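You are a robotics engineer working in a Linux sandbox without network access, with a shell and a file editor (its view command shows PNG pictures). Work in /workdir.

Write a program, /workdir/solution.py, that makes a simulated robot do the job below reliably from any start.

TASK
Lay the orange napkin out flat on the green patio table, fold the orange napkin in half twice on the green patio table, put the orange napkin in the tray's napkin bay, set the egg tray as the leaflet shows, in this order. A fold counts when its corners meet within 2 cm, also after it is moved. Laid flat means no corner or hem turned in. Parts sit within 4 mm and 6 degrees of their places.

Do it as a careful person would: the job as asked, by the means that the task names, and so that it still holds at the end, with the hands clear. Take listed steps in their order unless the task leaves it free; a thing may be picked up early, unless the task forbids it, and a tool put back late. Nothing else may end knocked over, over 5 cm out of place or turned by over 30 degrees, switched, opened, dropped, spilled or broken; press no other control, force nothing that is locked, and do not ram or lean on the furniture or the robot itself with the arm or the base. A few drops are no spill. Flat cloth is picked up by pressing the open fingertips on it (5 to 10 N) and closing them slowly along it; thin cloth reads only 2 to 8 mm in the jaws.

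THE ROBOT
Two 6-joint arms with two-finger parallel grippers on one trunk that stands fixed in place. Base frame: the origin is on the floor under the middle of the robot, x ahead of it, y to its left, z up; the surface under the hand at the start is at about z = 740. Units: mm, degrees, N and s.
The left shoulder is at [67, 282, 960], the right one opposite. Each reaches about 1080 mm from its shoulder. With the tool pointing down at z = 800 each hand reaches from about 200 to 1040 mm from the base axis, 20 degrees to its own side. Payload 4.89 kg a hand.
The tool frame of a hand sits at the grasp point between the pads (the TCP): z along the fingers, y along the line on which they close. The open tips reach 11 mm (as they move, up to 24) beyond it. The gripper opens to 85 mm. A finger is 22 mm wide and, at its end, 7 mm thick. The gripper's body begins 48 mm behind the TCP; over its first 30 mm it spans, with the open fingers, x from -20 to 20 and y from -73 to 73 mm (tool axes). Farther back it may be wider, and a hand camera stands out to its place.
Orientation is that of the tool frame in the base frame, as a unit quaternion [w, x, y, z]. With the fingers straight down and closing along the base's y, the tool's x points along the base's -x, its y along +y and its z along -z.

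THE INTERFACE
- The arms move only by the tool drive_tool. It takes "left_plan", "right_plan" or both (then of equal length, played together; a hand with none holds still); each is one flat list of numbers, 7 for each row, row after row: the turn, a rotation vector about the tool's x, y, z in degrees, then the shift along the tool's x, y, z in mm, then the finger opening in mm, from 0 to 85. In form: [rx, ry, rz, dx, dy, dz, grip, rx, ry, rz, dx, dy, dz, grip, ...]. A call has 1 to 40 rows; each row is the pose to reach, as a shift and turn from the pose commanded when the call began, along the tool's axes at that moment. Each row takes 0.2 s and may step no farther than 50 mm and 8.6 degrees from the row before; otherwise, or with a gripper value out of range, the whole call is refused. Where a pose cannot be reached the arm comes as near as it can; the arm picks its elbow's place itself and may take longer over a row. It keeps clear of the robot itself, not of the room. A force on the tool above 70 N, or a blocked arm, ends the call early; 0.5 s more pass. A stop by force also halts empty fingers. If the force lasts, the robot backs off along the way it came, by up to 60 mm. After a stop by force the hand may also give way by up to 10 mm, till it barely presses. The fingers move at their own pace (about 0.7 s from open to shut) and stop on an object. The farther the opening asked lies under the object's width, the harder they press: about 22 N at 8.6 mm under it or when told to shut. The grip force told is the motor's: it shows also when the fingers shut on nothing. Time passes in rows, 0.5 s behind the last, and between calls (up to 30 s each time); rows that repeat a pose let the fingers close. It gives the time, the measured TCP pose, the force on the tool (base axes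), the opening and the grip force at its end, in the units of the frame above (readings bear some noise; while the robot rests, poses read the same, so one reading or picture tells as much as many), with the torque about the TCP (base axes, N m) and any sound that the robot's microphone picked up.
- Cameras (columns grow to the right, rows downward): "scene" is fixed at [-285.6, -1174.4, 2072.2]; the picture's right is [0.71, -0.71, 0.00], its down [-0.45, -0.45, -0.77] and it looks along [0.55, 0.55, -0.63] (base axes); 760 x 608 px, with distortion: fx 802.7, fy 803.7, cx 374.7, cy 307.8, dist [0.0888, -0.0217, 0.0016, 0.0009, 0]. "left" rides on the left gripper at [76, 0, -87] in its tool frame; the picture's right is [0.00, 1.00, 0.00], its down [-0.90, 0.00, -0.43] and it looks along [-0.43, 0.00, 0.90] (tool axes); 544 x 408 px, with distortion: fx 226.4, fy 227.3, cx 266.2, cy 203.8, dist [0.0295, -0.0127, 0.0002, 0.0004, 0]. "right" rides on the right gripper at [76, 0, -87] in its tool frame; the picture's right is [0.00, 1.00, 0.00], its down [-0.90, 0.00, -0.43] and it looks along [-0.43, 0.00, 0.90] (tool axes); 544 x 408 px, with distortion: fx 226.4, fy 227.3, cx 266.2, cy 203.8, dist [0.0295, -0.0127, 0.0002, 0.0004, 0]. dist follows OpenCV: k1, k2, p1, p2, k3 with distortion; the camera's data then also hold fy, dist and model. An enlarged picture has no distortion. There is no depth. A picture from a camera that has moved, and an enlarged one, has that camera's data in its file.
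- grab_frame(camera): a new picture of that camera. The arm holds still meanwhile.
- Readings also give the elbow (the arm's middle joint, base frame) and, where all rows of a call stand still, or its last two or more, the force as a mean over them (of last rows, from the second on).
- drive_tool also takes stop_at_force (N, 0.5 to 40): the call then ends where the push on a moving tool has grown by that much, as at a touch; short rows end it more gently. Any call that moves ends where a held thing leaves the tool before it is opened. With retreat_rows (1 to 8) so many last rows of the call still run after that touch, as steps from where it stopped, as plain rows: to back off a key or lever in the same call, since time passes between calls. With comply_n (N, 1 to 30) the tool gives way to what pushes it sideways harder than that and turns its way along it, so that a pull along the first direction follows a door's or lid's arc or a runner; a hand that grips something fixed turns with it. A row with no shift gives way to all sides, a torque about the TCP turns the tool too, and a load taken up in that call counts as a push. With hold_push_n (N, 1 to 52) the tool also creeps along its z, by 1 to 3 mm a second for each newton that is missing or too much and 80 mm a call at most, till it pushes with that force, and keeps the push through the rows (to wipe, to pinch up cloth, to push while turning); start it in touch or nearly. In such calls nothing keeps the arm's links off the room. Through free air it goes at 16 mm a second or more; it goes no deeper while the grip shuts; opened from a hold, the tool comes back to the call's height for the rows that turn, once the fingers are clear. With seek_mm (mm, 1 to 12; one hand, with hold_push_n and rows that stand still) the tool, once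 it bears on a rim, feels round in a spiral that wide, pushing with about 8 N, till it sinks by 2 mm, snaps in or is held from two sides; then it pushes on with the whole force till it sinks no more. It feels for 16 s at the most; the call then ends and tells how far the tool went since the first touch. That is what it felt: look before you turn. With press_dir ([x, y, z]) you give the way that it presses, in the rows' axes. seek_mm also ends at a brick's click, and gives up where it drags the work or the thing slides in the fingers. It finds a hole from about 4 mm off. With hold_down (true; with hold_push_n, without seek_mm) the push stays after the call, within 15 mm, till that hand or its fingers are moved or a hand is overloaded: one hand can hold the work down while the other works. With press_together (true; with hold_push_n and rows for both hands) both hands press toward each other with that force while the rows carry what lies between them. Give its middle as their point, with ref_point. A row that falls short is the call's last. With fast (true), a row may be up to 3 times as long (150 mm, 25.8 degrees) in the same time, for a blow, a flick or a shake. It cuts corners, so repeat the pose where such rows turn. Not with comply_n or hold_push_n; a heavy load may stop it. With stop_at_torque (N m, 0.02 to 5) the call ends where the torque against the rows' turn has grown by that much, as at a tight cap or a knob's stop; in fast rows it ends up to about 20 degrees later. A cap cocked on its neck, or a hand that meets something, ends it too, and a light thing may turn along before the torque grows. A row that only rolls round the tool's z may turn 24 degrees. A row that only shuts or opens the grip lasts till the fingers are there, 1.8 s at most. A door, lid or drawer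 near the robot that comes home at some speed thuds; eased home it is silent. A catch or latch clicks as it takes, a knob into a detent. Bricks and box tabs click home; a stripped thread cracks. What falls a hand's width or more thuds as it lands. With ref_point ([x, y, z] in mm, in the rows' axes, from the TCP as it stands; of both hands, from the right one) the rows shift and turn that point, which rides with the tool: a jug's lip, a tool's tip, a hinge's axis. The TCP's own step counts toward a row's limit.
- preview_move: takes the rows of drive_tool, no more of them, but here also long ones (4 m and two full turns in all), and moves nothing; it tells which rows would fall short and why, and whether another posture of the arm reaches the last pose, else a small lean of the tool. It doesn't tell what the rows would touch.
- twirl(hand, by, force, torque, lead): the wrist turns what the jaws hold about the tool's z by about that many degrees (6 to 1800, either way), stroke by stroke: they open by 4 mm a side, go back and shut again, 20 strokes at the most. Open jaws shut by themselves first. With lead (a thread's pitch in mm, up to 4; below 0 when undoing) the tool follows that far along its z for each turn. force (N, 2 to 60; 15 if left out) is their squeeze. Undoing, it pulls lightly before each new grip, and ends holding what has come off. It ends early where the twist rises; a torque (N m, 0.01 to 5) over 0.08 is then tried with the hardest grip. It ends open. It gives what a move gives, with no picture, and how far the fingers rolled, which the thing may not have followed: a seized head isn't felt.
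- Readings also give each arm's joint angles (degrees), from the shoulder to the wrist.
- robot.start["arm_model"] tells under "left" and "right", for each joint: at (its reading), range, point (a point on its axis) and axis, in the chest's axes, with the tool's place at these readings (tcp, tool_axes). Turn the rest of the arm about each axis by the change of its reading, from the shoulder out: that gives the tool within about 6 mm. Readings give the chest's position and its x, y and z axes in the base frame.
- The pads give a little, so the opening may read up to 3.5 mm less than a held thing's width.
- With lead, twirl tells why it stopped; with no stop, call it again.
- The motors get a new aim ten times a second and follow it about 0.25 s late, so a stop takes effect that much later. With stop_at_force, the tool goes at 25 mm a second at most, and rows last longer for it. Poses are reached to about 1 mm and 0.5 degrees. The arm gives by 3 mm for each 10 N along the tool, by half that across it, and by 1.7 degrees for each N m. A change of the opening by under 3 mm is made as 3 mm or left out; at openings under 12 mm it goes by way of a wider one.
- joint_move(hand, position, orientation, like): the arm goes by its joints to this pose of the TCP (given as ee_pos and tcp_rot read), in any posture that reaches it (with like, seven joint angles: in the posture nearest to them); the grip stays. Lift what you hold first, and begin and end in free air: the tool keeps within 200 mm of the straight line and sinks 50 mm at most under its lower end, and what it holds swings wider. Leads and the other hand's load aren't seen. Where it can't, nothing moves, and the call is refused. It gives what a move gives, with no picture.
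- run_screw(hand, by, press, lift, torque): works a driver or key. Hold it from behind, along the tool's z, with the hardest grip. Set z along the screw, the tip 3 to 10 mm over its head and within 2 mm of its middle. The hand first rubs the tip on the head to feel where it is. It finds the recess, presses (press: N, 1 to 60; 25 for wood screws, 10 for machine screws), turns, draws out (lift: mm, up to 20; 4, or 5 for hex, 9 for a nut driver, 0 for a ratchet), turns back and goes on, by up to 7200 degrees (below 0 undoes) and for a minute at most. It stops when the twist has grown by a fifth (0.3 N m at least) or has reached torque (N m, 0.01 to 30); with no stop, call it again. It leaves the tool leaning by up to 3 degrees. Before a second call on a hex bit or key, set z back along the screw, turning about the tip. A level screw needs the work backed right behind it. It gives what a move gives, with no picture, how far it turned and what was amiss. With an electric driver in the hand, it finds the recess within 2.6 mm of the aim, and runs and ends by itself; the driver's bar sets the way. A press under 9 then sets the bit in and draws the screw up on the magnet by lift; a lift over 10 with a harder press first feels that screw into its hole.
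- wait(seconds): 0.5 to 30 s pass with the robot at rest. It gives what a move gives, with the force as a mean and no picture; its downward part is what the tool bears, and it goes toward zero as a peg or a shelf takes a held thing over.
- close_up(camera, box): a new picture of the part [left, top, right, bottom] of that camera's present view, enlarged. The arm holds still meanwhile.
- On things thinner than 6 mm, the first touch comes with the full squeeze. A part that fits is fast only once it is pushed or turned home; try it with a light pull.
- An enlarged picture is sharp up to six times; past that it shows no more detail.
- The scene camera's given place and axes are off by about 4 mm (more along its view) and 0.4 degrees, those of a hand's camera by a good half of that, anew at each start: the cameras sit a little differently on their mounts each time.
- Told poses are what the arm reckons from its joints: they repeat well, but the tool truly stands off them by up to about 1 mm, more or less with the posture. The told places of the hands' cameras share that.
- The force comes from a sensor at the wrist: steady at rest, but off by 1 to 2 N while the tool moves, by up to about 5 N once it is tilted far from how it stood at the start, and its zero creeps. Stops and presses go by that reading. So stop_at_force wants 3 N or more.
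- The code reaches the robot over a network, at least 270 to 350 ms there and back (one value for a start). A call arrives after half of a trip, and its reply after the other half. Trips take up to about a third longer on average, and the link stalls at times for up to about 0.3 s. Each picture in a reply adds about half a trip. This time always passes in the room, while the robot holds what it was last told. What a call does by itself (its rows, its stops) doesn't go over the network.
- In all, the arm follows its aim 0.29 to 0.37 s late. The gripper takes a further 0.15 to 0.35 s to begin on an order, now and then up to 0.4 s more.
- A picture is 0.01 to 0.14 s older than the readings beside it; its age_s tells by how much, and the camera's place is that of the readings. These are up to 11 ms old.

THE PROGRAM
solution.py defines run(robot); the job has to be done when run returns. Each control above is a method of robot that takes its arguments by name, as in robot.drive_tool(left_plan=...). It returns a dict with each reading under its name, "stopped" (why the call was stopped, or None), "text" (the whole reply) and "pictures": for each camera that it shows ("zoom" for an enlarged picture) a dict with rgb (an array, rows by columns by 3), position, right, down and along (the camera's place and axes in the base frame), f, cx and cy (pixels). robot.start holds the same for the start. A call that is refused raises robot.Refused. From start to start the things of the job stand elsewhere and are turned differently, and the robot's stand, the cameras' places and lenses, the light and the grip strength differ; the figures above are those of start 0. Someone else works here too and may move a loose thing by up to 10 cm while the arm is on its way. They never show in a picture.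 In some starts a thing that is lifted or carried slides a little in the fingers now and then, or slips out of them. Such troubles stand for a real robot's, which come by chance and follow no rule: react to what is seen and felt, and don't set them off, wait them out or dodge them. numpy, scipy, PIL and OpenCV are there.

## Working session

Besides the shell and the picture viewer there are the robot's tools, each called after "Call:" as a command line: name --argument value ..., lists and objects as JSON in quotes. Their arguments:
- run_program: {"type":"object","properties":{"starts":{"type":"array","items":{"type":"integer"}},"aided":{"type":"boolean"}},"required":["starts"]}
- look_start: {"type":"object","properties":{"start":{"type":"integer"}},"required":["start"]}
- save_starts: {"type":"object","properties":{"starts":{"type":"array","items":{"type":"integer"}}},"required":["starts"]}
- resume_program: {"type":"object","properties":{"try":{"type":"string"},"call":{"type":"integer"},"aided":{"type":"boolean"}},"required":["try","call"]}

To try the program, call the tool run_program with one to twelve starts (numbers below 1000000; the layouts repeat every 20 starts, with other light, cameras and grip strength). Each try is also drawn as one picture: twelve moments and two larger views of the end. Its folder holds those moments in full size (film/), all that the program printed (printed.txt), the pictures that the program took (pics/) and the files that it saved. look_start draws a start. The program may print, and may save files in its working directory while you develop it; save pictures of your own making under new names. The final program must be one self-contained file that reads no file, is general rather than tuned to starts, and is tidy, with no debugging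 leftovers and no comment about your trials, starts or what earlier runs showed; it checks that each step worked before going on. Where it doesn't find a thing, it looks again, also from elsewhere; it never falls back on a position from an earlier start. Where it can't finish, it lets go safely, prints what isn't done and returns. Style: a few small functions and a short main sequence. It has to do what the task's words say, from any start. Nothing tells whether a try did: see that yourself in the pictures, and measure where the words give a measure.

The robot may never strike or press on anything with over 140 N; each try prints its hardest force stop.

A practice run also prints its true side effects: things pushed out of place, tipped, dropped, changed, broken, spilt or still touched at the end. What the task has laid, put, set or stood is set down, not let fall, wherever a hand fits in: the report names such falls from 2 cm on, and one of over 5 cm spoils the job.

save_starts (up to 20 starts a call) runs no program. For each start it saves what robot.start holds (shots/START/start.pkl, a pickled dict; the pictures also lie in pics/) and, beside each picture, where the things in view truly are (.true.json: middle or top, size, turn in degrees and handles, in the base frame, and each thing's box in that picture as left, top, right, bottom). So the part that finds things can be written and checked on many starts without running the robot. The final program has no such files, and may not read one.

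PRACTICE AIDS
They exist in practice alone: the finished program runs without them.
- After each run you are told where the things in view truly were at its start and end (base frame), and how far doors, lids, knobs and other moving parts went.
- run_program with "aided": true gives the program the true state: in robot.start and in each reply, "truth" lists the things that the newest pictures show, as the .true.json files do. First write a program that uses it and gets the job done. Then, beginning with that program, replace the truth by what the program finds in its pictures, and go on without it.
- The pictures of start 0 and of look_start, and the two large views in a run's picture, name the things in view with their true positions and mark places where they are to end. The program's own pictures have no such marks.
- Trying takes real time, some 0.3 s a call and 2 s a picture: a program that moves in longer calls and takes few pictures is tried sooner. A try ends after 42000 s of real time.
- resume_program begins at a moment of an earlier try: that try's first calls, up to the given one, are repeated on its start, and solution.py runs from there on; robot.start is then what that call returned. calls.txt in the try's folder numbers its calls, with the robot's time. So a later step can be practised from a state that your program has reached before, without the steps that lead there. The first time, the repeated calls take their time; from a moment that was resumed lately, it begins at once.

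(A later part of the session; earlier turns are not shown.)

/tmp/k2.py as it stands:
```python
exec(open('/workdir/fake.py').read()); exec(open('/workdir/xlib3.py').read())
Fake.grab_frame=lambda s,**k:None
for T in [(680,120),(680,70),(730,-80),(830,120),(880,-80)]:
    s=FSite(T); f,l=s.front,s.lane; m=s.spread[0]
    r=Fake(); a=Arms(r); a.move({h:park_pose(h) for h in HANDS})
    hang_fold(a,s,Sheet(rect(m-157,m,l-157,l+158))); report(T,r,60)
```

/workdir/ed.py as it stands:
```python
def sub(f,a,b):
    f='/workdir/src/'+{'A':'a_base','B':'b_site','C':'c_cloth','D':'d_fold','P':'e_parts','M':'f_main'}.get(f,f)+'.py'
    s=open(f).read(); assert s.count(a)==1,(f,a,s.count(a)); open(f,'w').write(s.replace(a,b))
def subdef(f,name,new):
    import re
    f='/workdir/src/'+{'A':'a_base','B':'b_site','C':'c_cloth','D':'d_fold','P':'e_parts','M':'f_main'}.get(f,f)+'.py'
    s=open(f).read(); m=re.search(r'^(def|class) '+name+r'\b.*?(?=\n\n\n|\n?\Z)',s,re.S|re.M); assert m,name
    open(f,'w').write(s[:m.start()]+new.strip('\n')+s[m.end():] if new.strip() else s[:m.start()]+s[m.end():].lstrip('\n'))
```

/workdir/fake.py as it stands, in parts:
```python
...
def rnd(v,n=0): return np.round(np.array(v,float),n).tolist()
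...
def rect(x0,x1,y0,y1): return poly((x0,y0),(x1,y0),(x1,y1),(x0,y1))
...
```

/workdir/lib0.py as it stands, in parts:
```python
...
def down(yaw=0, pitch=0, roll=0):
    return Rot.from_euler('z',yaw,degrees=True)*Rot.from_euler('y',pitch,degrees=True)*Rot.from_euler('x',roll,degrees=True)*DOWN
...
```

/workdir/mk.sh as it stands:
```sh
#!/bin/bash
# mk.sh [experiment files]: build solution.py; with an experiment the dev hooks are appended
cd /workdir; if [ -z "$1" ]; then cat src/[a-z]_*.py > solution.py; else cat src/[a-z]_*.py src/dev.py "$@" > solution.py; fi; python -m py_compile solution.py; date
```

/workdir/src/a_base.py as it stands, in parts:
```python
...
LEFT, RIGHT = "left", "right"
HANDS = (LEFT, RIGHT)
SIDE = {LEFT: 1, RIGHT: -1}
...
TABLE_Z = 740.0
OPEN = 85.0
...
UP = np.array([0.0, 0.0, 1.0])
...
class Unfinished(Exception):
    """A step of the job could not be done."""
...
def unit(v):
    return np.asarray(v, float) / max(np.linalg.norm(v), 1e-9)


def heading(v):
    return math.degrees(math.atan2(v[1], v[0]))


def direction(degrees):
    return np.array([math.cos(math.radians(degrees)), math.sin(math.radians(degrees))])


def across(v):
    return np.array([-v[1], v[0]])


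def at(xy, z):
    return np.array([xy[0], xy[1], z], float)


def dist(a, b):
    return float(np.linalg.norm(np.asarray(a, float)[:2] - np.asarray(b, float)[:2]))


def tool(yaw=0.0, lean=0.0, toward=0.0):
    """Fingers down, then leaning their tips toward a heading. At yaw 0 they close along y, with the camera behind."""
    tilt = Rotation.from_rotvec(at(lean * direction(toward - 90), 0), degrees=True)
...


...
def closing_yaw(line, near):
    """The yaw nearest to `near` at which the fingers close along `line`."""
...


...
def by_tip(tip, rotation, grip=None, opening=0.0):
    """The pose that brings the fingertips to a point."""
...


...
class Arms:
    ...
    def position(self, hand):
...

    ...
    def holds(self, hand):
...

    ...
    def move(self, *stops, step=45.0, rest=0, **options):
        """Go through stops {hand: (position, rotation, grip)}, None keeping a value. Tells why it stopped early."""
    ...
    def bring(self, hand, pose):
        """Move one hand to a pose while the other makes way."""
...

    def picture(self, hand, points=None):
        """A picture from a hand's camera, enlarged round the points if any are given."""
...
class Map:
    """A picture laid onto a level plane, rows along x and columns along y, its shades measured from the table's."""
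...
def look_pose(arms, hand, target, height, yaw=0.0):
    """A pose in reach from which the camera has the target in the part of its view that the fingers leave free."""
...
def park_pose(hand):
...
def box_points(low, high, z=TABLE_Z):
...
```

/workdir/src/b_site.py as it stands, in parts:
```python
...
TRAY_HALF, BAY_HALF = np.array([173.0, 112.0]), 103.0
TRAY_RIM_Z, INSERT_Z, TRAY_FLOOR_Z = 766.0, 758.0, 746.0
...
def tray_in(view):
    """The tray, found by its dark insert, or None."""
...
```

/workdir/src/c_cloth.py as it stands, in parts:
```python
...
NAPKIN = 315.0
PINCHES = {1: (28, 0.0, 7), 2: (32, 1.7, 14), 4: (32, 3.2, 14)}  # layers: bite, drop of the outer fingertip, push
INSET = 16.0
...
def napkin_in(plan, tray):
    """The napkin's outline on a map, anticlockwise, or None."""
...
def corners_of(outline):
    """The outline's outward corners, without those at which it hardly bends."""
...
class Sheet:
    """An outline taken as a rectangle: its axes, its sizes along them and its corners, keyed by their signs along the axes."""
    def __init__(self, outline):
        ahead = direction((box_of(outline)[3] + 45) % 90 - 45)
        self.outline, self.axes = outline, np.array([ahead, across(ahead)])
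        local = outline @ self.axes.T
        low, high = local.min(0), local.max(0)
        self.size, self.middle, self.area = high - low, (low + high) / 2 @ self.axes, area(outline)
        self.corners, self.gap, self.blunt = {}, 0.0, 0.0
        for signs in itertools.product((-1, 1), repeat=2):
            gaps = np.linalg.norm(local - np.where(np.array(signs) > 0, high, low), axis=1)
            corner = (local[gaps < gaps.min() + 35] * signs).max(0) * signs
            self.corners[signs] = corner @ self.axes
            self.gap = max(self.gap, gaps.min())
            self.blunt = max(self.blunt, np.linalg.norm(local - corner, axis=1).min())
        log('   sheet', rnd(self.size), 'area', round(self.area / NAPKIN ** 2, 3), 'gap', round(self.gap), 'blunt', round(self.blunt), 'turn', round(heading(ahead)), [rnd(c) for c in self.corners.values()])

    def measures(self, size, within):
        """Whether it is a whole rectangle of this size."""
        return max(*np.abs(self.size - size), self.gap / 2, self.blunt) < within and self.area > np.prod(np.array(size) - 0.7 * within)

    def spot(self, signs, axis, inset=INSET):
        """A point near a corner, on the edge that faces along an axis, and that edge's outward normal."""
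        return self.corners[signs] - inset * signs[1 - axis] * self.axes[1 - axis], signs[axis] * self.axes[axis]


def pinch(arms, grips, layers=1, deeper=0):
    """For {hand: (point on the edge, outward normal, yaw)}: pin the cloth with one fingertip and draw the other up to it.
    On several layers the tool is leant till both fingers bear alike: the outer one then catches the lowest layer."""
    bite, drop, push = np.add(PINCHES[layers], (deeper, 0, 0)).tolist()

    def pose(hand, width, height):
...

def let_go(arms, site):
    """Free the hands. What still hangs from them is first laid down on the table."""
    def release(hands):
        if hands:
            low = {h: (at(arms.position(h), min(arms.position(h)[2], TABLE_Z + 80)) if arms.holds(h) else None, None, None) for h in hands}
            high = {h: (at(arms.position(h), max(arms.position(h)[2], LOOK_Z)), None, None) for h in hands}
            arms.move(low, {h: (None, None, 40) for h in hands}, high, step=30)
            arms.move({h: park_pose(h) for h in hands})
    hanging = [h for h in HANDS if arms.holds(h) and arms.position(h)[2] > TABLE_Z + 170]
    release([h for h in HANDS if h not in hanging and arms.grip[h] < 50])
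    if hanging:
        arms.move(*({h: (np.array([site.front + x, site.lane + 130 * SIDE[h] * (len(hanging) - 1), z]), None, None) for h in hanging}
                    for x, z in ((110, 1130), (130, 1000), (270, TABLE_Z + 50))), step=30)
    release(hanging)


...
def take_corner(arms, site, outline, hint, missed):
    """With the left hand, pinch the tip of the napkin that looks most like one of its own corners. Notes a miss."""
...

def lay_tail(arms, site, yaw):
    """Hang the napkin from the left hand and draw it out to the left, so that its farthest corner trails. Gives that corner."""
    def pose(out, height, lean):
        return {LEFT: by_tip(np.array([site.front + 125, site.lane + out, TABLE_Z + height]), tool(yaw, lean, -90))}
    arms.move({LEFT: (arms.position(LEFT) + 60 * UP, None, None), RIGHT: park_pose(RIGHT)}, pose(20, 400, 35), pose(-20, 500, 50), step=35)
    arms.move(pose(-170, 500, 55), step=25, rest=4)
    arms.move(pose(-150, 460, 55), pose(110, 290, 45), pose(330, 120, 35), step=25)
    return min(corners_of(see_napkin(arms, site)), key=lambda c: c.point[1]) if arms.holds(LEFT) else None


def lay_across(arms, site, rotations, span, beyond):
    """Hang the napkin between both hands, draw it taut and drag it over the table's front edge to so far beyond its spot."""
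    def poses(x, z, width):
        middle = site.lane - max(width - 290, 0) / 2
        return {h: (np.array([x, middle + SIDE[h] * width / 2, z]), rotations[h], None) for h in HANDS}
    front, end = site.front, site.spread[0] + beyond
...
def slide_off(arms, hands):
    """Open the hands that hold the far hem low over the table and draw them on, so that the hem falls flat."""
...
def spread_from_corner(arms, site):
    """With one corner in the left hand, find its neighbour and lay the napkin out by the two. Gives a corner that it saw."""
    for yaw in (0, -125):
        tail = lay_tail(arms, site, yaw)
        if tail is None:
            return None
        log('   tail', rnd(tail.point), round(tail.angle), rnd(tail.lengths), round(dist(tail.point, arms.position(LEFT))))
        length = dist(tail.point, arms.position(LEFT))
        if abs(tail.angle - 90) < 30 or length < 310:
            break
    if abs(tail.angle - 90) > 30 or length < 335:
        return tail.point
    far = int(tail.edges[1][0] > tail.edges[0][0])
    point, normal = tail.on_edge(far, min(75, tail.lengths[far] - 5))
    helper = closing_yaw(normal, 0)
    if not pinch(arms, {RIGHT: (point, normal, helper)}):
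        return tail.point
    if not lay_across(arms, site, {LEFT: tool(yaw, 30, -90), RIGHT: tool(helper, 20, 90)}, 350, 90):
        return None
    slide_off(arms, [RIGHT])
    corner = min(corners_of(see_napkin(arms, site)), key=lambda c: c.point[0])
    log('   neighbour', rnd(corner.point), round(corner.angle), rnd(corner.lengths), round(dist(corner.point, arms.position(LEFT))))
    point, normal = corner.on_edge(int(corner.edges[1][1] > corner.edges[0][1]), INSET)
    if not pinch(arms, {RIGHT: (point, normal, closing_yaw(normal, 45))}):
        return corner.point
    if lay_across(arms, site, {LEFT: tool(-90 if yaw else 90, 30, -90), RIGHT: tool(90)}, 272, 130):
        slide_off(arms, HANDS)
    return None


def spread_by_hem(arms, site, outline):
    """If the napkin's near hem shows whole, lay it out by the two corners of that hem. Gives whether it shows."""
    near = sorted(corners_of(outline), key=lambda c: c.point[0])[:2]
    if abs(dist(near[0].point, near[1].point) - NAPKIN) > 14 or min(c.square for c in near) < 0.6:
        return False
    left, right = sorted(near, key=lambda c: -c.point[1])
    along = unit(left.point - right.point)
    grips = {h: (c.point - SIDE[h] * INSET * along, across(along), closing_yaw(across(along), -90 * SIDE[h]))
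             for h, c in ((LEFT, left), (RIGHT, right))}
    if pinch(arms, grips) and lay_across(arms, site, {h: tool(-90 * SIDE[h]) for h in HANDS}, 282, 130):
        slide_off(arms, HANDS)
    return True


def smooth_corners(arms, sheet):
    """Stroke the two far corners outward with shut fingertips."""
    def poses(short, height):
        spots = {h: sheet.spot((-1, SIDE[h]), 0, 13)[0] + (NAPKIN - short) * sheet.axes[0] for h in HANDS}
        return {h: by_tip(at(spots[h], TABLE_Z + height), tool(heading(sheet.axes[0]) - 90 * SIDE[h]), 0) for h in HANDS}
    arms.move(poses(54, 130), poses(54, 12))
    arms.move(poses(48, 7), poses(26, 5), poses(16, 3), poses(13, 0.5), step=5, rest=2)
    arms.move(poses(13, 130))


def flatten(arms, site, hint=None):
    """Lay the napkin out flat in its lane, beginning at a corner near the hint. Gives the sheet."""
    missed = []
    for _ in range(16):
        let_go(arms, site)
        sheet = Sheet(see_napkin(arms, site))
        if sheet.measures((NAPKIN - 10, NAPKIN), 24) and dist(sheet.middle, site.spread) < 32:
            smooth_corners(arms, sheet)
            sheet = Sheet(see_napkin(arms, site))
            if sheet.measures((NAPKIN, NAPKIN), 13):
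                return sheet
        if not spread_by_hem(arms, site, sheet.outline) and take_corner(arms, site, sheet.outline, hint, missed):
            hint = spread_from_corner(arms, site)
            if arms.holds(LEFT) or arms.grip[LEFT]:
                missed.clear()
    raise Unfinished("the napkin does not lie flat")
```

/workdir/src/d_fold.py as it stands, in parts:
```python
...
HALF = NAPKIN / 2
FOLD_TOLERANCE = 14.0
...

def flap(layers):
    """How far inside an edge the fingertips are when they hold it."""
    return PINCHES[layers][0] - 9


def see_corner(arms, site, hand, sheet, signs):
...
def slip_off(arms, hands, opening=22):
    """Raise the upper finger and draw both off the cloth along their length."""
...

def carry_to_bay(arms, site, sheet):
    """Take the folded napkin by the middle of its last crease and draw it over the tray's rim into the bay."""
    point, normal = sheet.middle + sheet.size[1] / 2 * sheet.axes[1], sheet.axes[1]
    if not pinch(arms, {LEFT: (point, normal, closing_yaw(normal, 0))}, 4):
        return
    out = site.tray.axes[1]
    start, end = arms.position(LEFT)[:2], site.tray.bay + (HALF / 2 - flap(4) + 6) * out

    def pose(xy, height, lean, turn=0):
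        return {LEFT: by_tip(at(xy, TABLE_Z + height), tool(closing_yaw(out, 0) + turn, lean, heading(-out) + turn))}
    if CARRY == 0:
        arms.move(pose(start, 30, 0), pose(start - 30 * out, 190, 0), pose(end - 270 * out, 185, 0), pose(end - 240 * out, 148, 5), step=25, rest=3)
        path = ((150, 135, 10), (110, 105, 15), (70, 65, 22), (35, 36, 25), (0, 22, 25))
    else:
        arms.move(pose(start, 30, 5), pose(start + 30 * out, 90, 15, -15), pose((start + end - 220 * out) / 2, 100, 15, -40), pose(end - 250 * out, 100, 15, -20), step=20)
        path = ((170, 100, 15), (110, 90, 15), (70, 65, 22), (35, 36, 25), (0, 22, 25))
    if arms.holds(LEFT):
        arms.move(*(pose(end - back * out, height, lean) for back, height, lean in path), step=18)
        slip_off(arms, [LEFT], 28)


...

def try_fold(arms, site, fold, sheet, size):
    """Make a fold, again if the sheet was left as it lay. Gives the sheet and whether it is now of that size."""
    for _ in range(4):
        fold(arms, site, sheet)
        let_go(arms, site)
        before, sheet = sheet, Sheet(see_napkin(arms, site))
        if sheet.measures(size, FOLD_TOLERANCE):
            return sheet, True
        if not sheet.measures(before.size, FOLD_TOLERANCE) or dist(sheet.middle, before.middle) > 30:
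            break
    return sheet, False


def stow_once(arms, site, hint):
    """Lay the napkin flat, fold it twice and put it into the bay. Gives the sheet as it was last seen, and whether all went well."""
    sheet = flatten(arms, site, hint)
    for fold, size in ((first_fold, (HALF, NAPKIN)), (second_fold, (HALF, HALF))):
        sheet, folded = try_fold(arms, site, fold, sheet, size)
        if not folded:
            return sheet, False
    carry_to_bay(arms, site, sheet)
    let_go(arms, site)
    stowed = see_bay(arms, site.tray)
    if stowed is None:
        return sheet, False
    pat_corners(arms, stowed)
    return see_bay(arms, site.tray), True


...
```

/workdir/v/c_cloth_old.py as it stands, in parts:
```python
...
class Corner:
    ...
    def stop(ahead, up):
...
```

```bash
cd /workdir; cat ed.py; cat /tmp/k.py; cat fake.py | head -60
```

```text
def sub(f,a,b):
    f='/workdir/src/'+{'A':'a_base','B':'b_site','C':'c_cloth','D':'d_fold','P':'e_parts','M':'f_main'}.get(f,f)+'.py'
    s=open(f).read(); assert s.count(a)==1,(f,a,s.count(a)); open(f,'w').write(s.replace(a,b))
def subdef(f,name,new):
    import re
    f='/workdir/src/'+{'A':'a_base','B':'b_site','C':'c_cloth','D':'d_fold','P':'e_parts','M':'f_main'}.get(f,f)+'.py'
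    s=open(f).read(); m=re.search(r'^(def|class) '+name+r'\b.*?(?=\n\n\n|\n?\Z)',s,re.S|re.M); assert m,name
    open(f,'w').write(s[:m.start()]+new.strip('\n')+s[m.end():] if new.strip() else s[:m.start()]+s[m.end():].lstrip('\n'))
exec(open('/workdir/fake.py').read())
def see_corner(*a): return None
for T in [(680,120),(680,70),(730,-80),(780,20),(830,120),(830,70),(880,-80),(880,120)]:
    s=FSite(T); f,l=s.front,s.lane; m=s.spread[0]
    r=Fake(); a=Arms(r); a.move({h:park_pose(h) for h in HANDS})
    def see_napkin(arms,site):
        low, high = np.array([site.front - 25, site.lane - 260]), np.array([site.front + 450, site.lane + 220]); busy=arms.holds(LEFT)
        pose=look_pose(arms,RIGHT if busy else LEFT,at((low + high) / 2 - [40 * busy, 70 * busy], TABLE_Z),520)
        arms.move({RIGHT:pose}) if busy else arms.bring(LEFT,pose)
    flat=rect(m-157,m+158,l-157,l+158)
    see_napkin(a,s); first_fold(a,s,Sheet(flat)); let_go(a,s); see_napkin(a,s); second_fold(a,s,Sheet(rect(m-157,m,l-157,l+158))); let_go(a,s)
    for CARRY in (0,1):
        see_napkin(a,s); carry_to_bay(a,s,Sheet(rect(m-157,m,l-157,l))); let_go(a,s)
    b=s.tray.bay; a.bring(LEFT, look_pose(a, LEFT, at(b, TRAY_FLOOR_Z), 380)); pat_corners(a,Sheet(rect(b[0]-79,b[0]+79,b[1]-79,b[1]+79)))
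    report(T,r)
"""kinematic fake robot: IK error and arm clearance along what the program commands"""
exec(open('/workdir/kin.py').read())
def log(*a): pass
def rnd(v,n=0): return np.round(np.array(v,float),n).tolist()
def SNAP(a): pass
for n in ('b_site','c_cloth','d_fold','e_parts'): exec(open(f'/workdir/src/{n}.py').read())
ST=pickle.load(open('/workdir/shots/0/start.pkl','rb'))
class Fake:
    def __init__(s):
        s.start=dict(ST); s.r=dict(ST); s.q={h:None for h in HANDS}; s.worst={}
        s.pose={h:(np.array(ST[h+'_ee_pos']),Rotation.from_quat(np.roll(ST[h+'_tcp_rot'],-1))) for h in HANDS}
        for h in HANDS: s.q[h]=ik(h,*s.pose[h])[0]
    def drive_tool(s,**k):
        f=sys._getframe(1)
        while f.f_code.co_name in ('play','move','go','bring'): f=f.f_back
        name=f.f_code.co_name+('/'+f.f_back.f_code.co_name if f.f_code.co_name in('pinch','slip_off') else ''); base=dict(s.pose); plans={h:np.reshape(k[h+'_plan'],(-1,7)) for h in HANDS if h+'_plan' in k}
        for h,p in plans.items():
            d=np.diff(np.vstack([np.zeros(7),p]),axis=0); assert np.linalg.norm(d[:,3:6],axis=1).max()<50,name
            rs=[Rotation.identity()]+[Rotation.from_rotvec(r,degrees=True) for r in p[:,:3]]; assert max((a.inv()*b).magnitude() for a,b in zip(rs,rs[1:]))<math.radians(8.6),name
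        for i in range(len(next(iter(plans.values())))):
            w=s.worst.setdefault(name,[0,999,0,None]); stop=False
            for h,p in plans.items():
                pos,rot=base[h][0]+base[h][1].apply(p[i,3:6]),base[h][1]*Rotation.from_rotvec(p[i,:3],degrees=True)
                if 'stop_at_force' in k and pos[2]<764.5: pos[2]=764.5
                s.pose[h]=(pos,rot); q,e=ik(h,pos,rot,s.q[h]); sp=spare_reach(h,pos,rot); q=s.q[h] if e>20 else q; e=max(-sp+8,sp-650,e if 10<sp<640 else 0); w[2]=max(w[2],np.abs(q-s.q[h]).max()); s.q[h]=q
                if e>w[0]: w[0]=e; w[3]=(h[0],rnd(pos),rnd(q))
                s.r[h+'_ee_pos']=pos; s.r[h+'_tcp_rot']=np.roll(rot.as_quat(),1); s.r[h+"_width"]=max(p[i,6],2.0*("smooth" not in name))
            w[1]=min(w[1],clearance(s.q[LEFT],s.q[RIGHT])[0])
        s.r['stopped']=None; return dict(s.r)
class FSite:
    def __init__(s,T): s.front,s.lane=T[0]-355,T[1]+10; s.spread=np.array([.88*s.front+246,s.lane]); s.tray=Tray(np.array(T)+[-142,338],0,(0,0))
def poly(*p):
    p=np.array(p,float); return np.vstack([np.linspace(a,b,100,endpoint=False) for a,b in zip(p,np.roll(p,-1,0))])
def rect(x0,x1,y0,y1): return poly((x0,y0),(x1,y0),(x1,y1),(x0,y1))
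def report(T,r,lim=25):
    print(T,*[f"\n    {k}: err {v[0]:.0f} {v[3] if v[0]>1.5 else ''} clear {v[1]:.0f} dq {v[2]:.0f}" for k,v in r.worst.items() if v[0]>1.5 or v[1]<lim or v[2]>22])
```

```bash
cd /workdir; cp -r src src_0101; PYTHONPATH=. python - <<'E'
from ed import *
sub('C','4: (32, 3.2, 14)}','4: (36, 2.1, 14)}')
sub('C','''        self.corners, self.gap, self.blunt = {}, 0.0, 0.0
''','''        self.corners, self.blunt, self.gap = {}, {}, 0.0
''')
sub('C','''            self.blunt = max(self.blunt, np.linalg.norm(local - corner, axis=1).min())
''','''            self.blunt[signs] = np.linalg.norm(local - corner, axis=1).min()
''')
sub('C',"'blunt', round(self.blunt),","'blunt', rnd([*self.blunt.values()]),")
sub('C','self.gap / 2, self.blunt) < within','self.gap / 2, *self.blunt.values()) < within')
sub('C','''signs[axis] * self.axes[axis]

''','''signs[axis] * self.axes[axis]

    def tip(self, signs):
        """A corner's tip and the direction in which it points."""
        out = unit(np.array(signs) @ self.axes)
        return self.corners[signs] - 5 * out, out

''')
sub('C','''def let_go(arms, site):''','''def stroke(arms, spots, layers=1, opening=0):
    """For {hand: (point on the edge, outward normal)}: skim the cloth up to that edge, so that what is turned up lies down."""
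    def poses(short, height):
        return {h: by_tip(at(point - short * out, TABLE_Z + height + 0.8 * (layers - 1)),
                          tool(closing_yaw(across(out) if opening else out, -75 * SIDE[h])), opening, opening)
                for h, (point, out) in spots.items()}
    arms.move({**{h: park_pose(h) for h in HANDS}, **poses(64, 130)}, poses(64, 15))
    arms.move(poses(54, 7), poses(26, 5), poses(14, 3.5), poses(13, 0.5), step=5, rest=2)
    arms.move(poses(13, 130))


def let_go(arms, site):''')
subdef('C','lay_tail','''
def lay_tail(arms, site, yaw, short=False):
    """Hang the napkin from the left hand and draw it out to the left, so that its farthest corner trails. Gives that corner."""
    def pose(out, height, lean):
        return {LEFT: by_tip(np.array([site.front + 125, site.lane + out, TABLE_Z + height]), tool(yaw, lean, -90))}
    arms.move({LEFT: (arms.position(LEFT) + 60 * UP, None, None), RIGHT: park_pose(RIGHT)}, pose(20, 400, 35), pose(-20, 500, 50), step=35)
    arms.move(pose(-170, 500, 55), step=25, rest=4)
    path = ((-150, 330, 55), (0, 170, 45), (140, 60, 35)) if short else ((-150, 460, 55), (110, 290, 45), (330, 120, 35))
    arms.move(*(pose(*stop) for stop in path), step=25)
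    return min(corners_of(see_napkin(arms, site)), key=lambda c: c.point[1]) if arms.holds(LEFT) else None
''')
sub('C','''        middle = site.lane - max(width - 290, 0) / 2
        return {h: (np.array([x, middle + SIDE[h] * width / 2, z]), rotations[h], None) for h in HANDS}''','''        return {h: (np.array([x, site.lane + SIDE[h] * width / 2, z]), rotations[h], None) for h in HANDS}''')
sub('C','''        if abs(tail.angle - 90) < 30 or length < 310:
''','''        if length < 260:
            tail = lay_tail(arms, site, yaw, short=True)
            return tail and tail.point
        if abs(tail.angle - 90) < 30 or length < 310:
''')
subdef('C','spread_by_hem','''
def near_hem(sheet):
    """The left and the right end of the napkin's near hem if that shows whole, or None."""
    if sheet.measures((NAPKIN - 10, NAPKIN), 32):
        return sheet.corners[-1, 1], sheet.corners[-1, -1]
    near = sorted(corners_of(sheet.outline), key=lambda c: c.point[0])[:2]
    if abs(dist(near[0].point, near[1].point) - NAPKIN) < 14 and min(c.square for c in near) > 0.6:
        return sorted((c.point for c in near), key=lambda point: -point[1])
    return None


def spread_by_hem(arms, site, left, right):
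    """Lay the napkin out by the ends of its near hem. That turns it over, and what was tucked under comes on top."""
    along = unit(left - right)
    grips = {h: (end - SIDE[h] * INSET * along, across(along), closing_yaw(across(along), -90 * SIDE[h]))
             for h, end in ((LEFT, left), (RIGHT, right))}
    if pinch(arms, grips) and lay_across(arms, site, {h: tool(-90 * SIDE[h]) for h in HANDS}, 282, 130):
        slide_off(arms, HANDS)
''')
subdef('C','smooth_corners','''
def smooth(arms, site, sheet):
    """Stroke the far hem outward, and then each corner that is not sharp. Gives the sheet as it then lies."""
    ahead = sheet.axes[0]
    hem = {h: sheet.spot((-1, SIDE[h]), 0, 13)[0] + NAPKIN * ahead for h in HANDS}
    stroke(arms, {h: (hem[h], ahead) for h in HANDS})
    stroke(arms, {LEFT: (sum(hem.values()) / 2, ahead)}, opening=OPEN)
    sheet = Sheet(see_napkin(arms, site))
    blunt = [signs for signs, gap in sheet.blunt.items() if gap > 8]
    for signs in blunt:
        stroke(arms, {LEFT if signs[1] > 0 else RIGHT: sheet.tip(signs)})
    return Sheet(see_napkin(arms, site)) if blunt else sheet
''')
subdef('C','flatten','''
def flatten(arms, site, hint=None):
    """Lay the napkin out flat in its lane, beginning at a corner near the hint. Gives the sheet."""
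    missed, turned = [], 0
    for _ in range(20):
        let_go(arms, site)
        sheet = Sheet(see_napkin(arms, site))
        if sheet.measures((NAPKIN - 10, NAPKIN), 28) and dist(sheet.middle, site.spread) < 32:
            sheet = smooth(arms, site, sheet)
            if sheet.measures((NAPKIN + 2, NAPKIN + 2), 12) and sheet.area > 0.975 * NAPKIN ** 2:
                return sheet
        hem = near_hem(sheet)
        turned = turned + 1 if hem and turned < 3 else 0
        if turned:
            spread_by_hem(arms, site, *hem)
        elif take_corner(arms, site, sheet.outline, hint, missed):
            hint = spread_from_corner(arms, site)
            if arms.holds(LEFT) or arms.grip[LEFT]:
                missed.clear()
    raise Unfinished("the napkin does not lie flat")
''')
subdef('D','flap','''
def flap(layers):
    """How far inside an edge the fingertips are when they hold it."""
    return PINCHES[layers][0] - 5 - 2 * layers
''')
subdef('D','carry_to_bay','''
def carry_to_bay(arms, site, sheet):
    """Take the folded napkin by its closed corner and draw it over the tray's rim into the bay, so low that its layers stay put."""
    def pose(xy, height, lean, course):
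        return {LEFT: by_tip(at(xy, TABLE_Z + height), tool(course - 90, lean, course + 180))}
    point, out = sheet.tip((1, 1))
    if not pinch(arms, {LEFT: (point, out, closing_yaw(out, -45))}, 4):
        return
    start, end, course = arms.position(LEFT)[:2], site.tray.spot((122, 57)), heading(site.tray.axes[0]) + 52
    rim, *last = (end - back * direction(course) for back in (240, 170, 90, 35))
    path = [(start + 30 * unit(rim - start), 50, 20, 60), ((start + rim) / 2 + [0, 30], 60, 20, 75), (rim, 65, 20, 60)]
    path = path * (dist(start, end) > 290) + [stop for stop in zip(last, (75, 65, 40), (20, 20, 25), [course] * 3)
                                              if dist(stop[0], end) < dist(start, end) - 20]
    arms.move(pose(start, max(25, arms.position(LEFT)[2] - TABLE_Z), 5, heading(out)), *(pose(*stop) for stop in path), pose(end, 22, 25, course), step=19)
    slip_off(arms, [LEFT], 28)
''')
subdef('D','see_bay','''
def see_bay(arms, site):
    """The sheet as it shows from above the bay, or from above its lane if it isn't there. Notes anew where the tray is."""
    low, high = site.tray.bay - 250, site.tray.bay + 150
    arms.bring(LEFT, look_pose(arms, LEFT, at(site.tray.bay - [25, 0], TRAY_FLOOR_Z), 420))
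    view = arms.picture(LEFT, box_points(low, high))
    site.tray = tray_in(view) or site.tray
    outline = napkin_in(Map(view, low, high, TRAY_FLOOR_Z + 2), site.tray)
    return Sheet(see_napkin(arms, site) if outline is None or (outline < low + 4).any() else outline)
''')
subdef('D','pat_corners','''
def smooth_fold(arms, sheet, axis):
    """Stroke the corners that a fold has brought on top outward."""
    corners = {RIGHT: (-1, -1)} if axis else {h: (-1, SIDE[h]) for h in HANDS}
    stroke(arms, {h: sheet.spot(signs, axis, 14) for h, signs in corners.items()}, 2 + 2 * axis)
    stroke(arms, {h: sheet.tip(signs) for h, signs in corners.items()}, 2 + 2 * axis)
''')
subdef('D','try_fold','''
def try_fold(arms, site, sheet, axis):
    """Make a fold, again if the sheet was left as it lay. Gives the sheet and whether the fold is good."""
    size = (HALF, HALF if axis else NAPKIN)
    for _ in range(4):
        (second_fold if axis else first_fold)(arms, site, sheet)
        let_go(arms, site)
        before, sheet = sheet, Sheet(see_napkin(arms, site))
        if sheet.measures(size, 30):
            smooth_fold(arms, sheet, axis)
            sheet = Sheet(see_napkin(arms, site))
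            return sheet, sheet.measures(size, FOLD_TOLERANCE)
        if not sheet.measures(before.size, 20) or dist(sheet.middle, before.middle) > 30:
            break
    return sheet, False


def try_bay(arms, site, sheet):
    """Put the folded napkin into the bay, again if it is left on the way. Gives the sheet and whether it lies there, still folded."""
    for _ in range(4):
        carry_to_bay(arms, site, sheet)
        let_go(arms, site)
        sheet = see_bay(arms, site)
        if not sheet.measures((HALF, HALF), FOLD_TOLERANCE):
            break
        if np.abs((sheet.outline - site.tray.bay) @ site.tray.axes.T).max() < BAY_HALF + 3:
            return sheet, True
    return sheet, False
''')
subdef('D','stow_once','''
def stow_once(arms, site, hint):
    """Lay the napkin flat, fold it twice and put it into the bay. Gives the sheet as it was last seen, and whether all went well."""
    sheet = flatten(arms, site, hint)
    for axis in (0, 1):
        sheet, folded = try_fold(arms, site, sheet, axis)
        if not folded:
            return sheet, False
    return try_bay(arms, site, sheet)
''')
E
python - <<'E'
s=open('/tmp/k.py').read()
a=s.index('    see_napkin(a,s); first_fold'); b=s.index('    report')
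s=s[:a]+'''    sh=Sheet(flat); see=see_napkin
    def see_napkin(a,s): see(a,s); return flat
    see(a,s); smooth(a,s,sh)
    for signs in sh.corners: stroke(a,{LEFT if signs[1]>0 else RIGHT: sh.tip(signs)})
    see(a,s); h=Sheet(rect(m-157,m,l-157,l+158)); smooth_fold(a,h,0); see(a,s); q=Sheet(rect(m-157,m,l-157,l)); smooth_fold(a,q,1); see(a,s)
    carry_to_bay(a,s,q); let_go(a,s)
    lay_across(a,s,{LEFT: tool(0, 30, -90), RIGHT: tool(90, 20, 90)},350,90) if a.move({h:(np.array([f+120,l+175*SIDE[h],800]),None,0) for h in HANDS}) is None else 0
'''+s[b:]
open('/workdir/k2.py','w').write(s)
E
sed -i 's/2.0\*("smooth" not in name)/2.0*("stroke" not in name)/' fake.py; python k2.py; ./mk.sh; python undef.py 2>&1 | tail -5
```

```text
(680, 120)
(680, 70)
(730, -80)
(780, 20)
(830, 120)
(830, 70)
(880, -80) 
    see_napkin: err 20 ('l', [835.0, -63.0, 918.0], [23.0, 87.0, 2.0, 82.0, 90.0, 23.0]) clear 200 dq 21 
    stroke: err 35 ('l', [853.0, -70.0, 881.0], [23.0, 87.0, 2.0, 82.0, 90.0, 23.0]) clear 110 dq 13
(880, 120) 
    slip_off/carry_to_bay: err 11 ('l', [870.0, 528.0, 899.0], [-21.0, 72.0, 10.0, 59.0, 77.0, -61.0]) clear 471 dq 5 
    release: err 11 ('l', [870.0, 528.0, 899.0], [-21.0, 72.0, 10.0, 59.0, 77.0, -61.0]) clear 339 dq 29
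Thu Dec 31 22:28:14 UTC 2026
undefined {'log', 'SNAP', 'rnd'}
unused [] []
```

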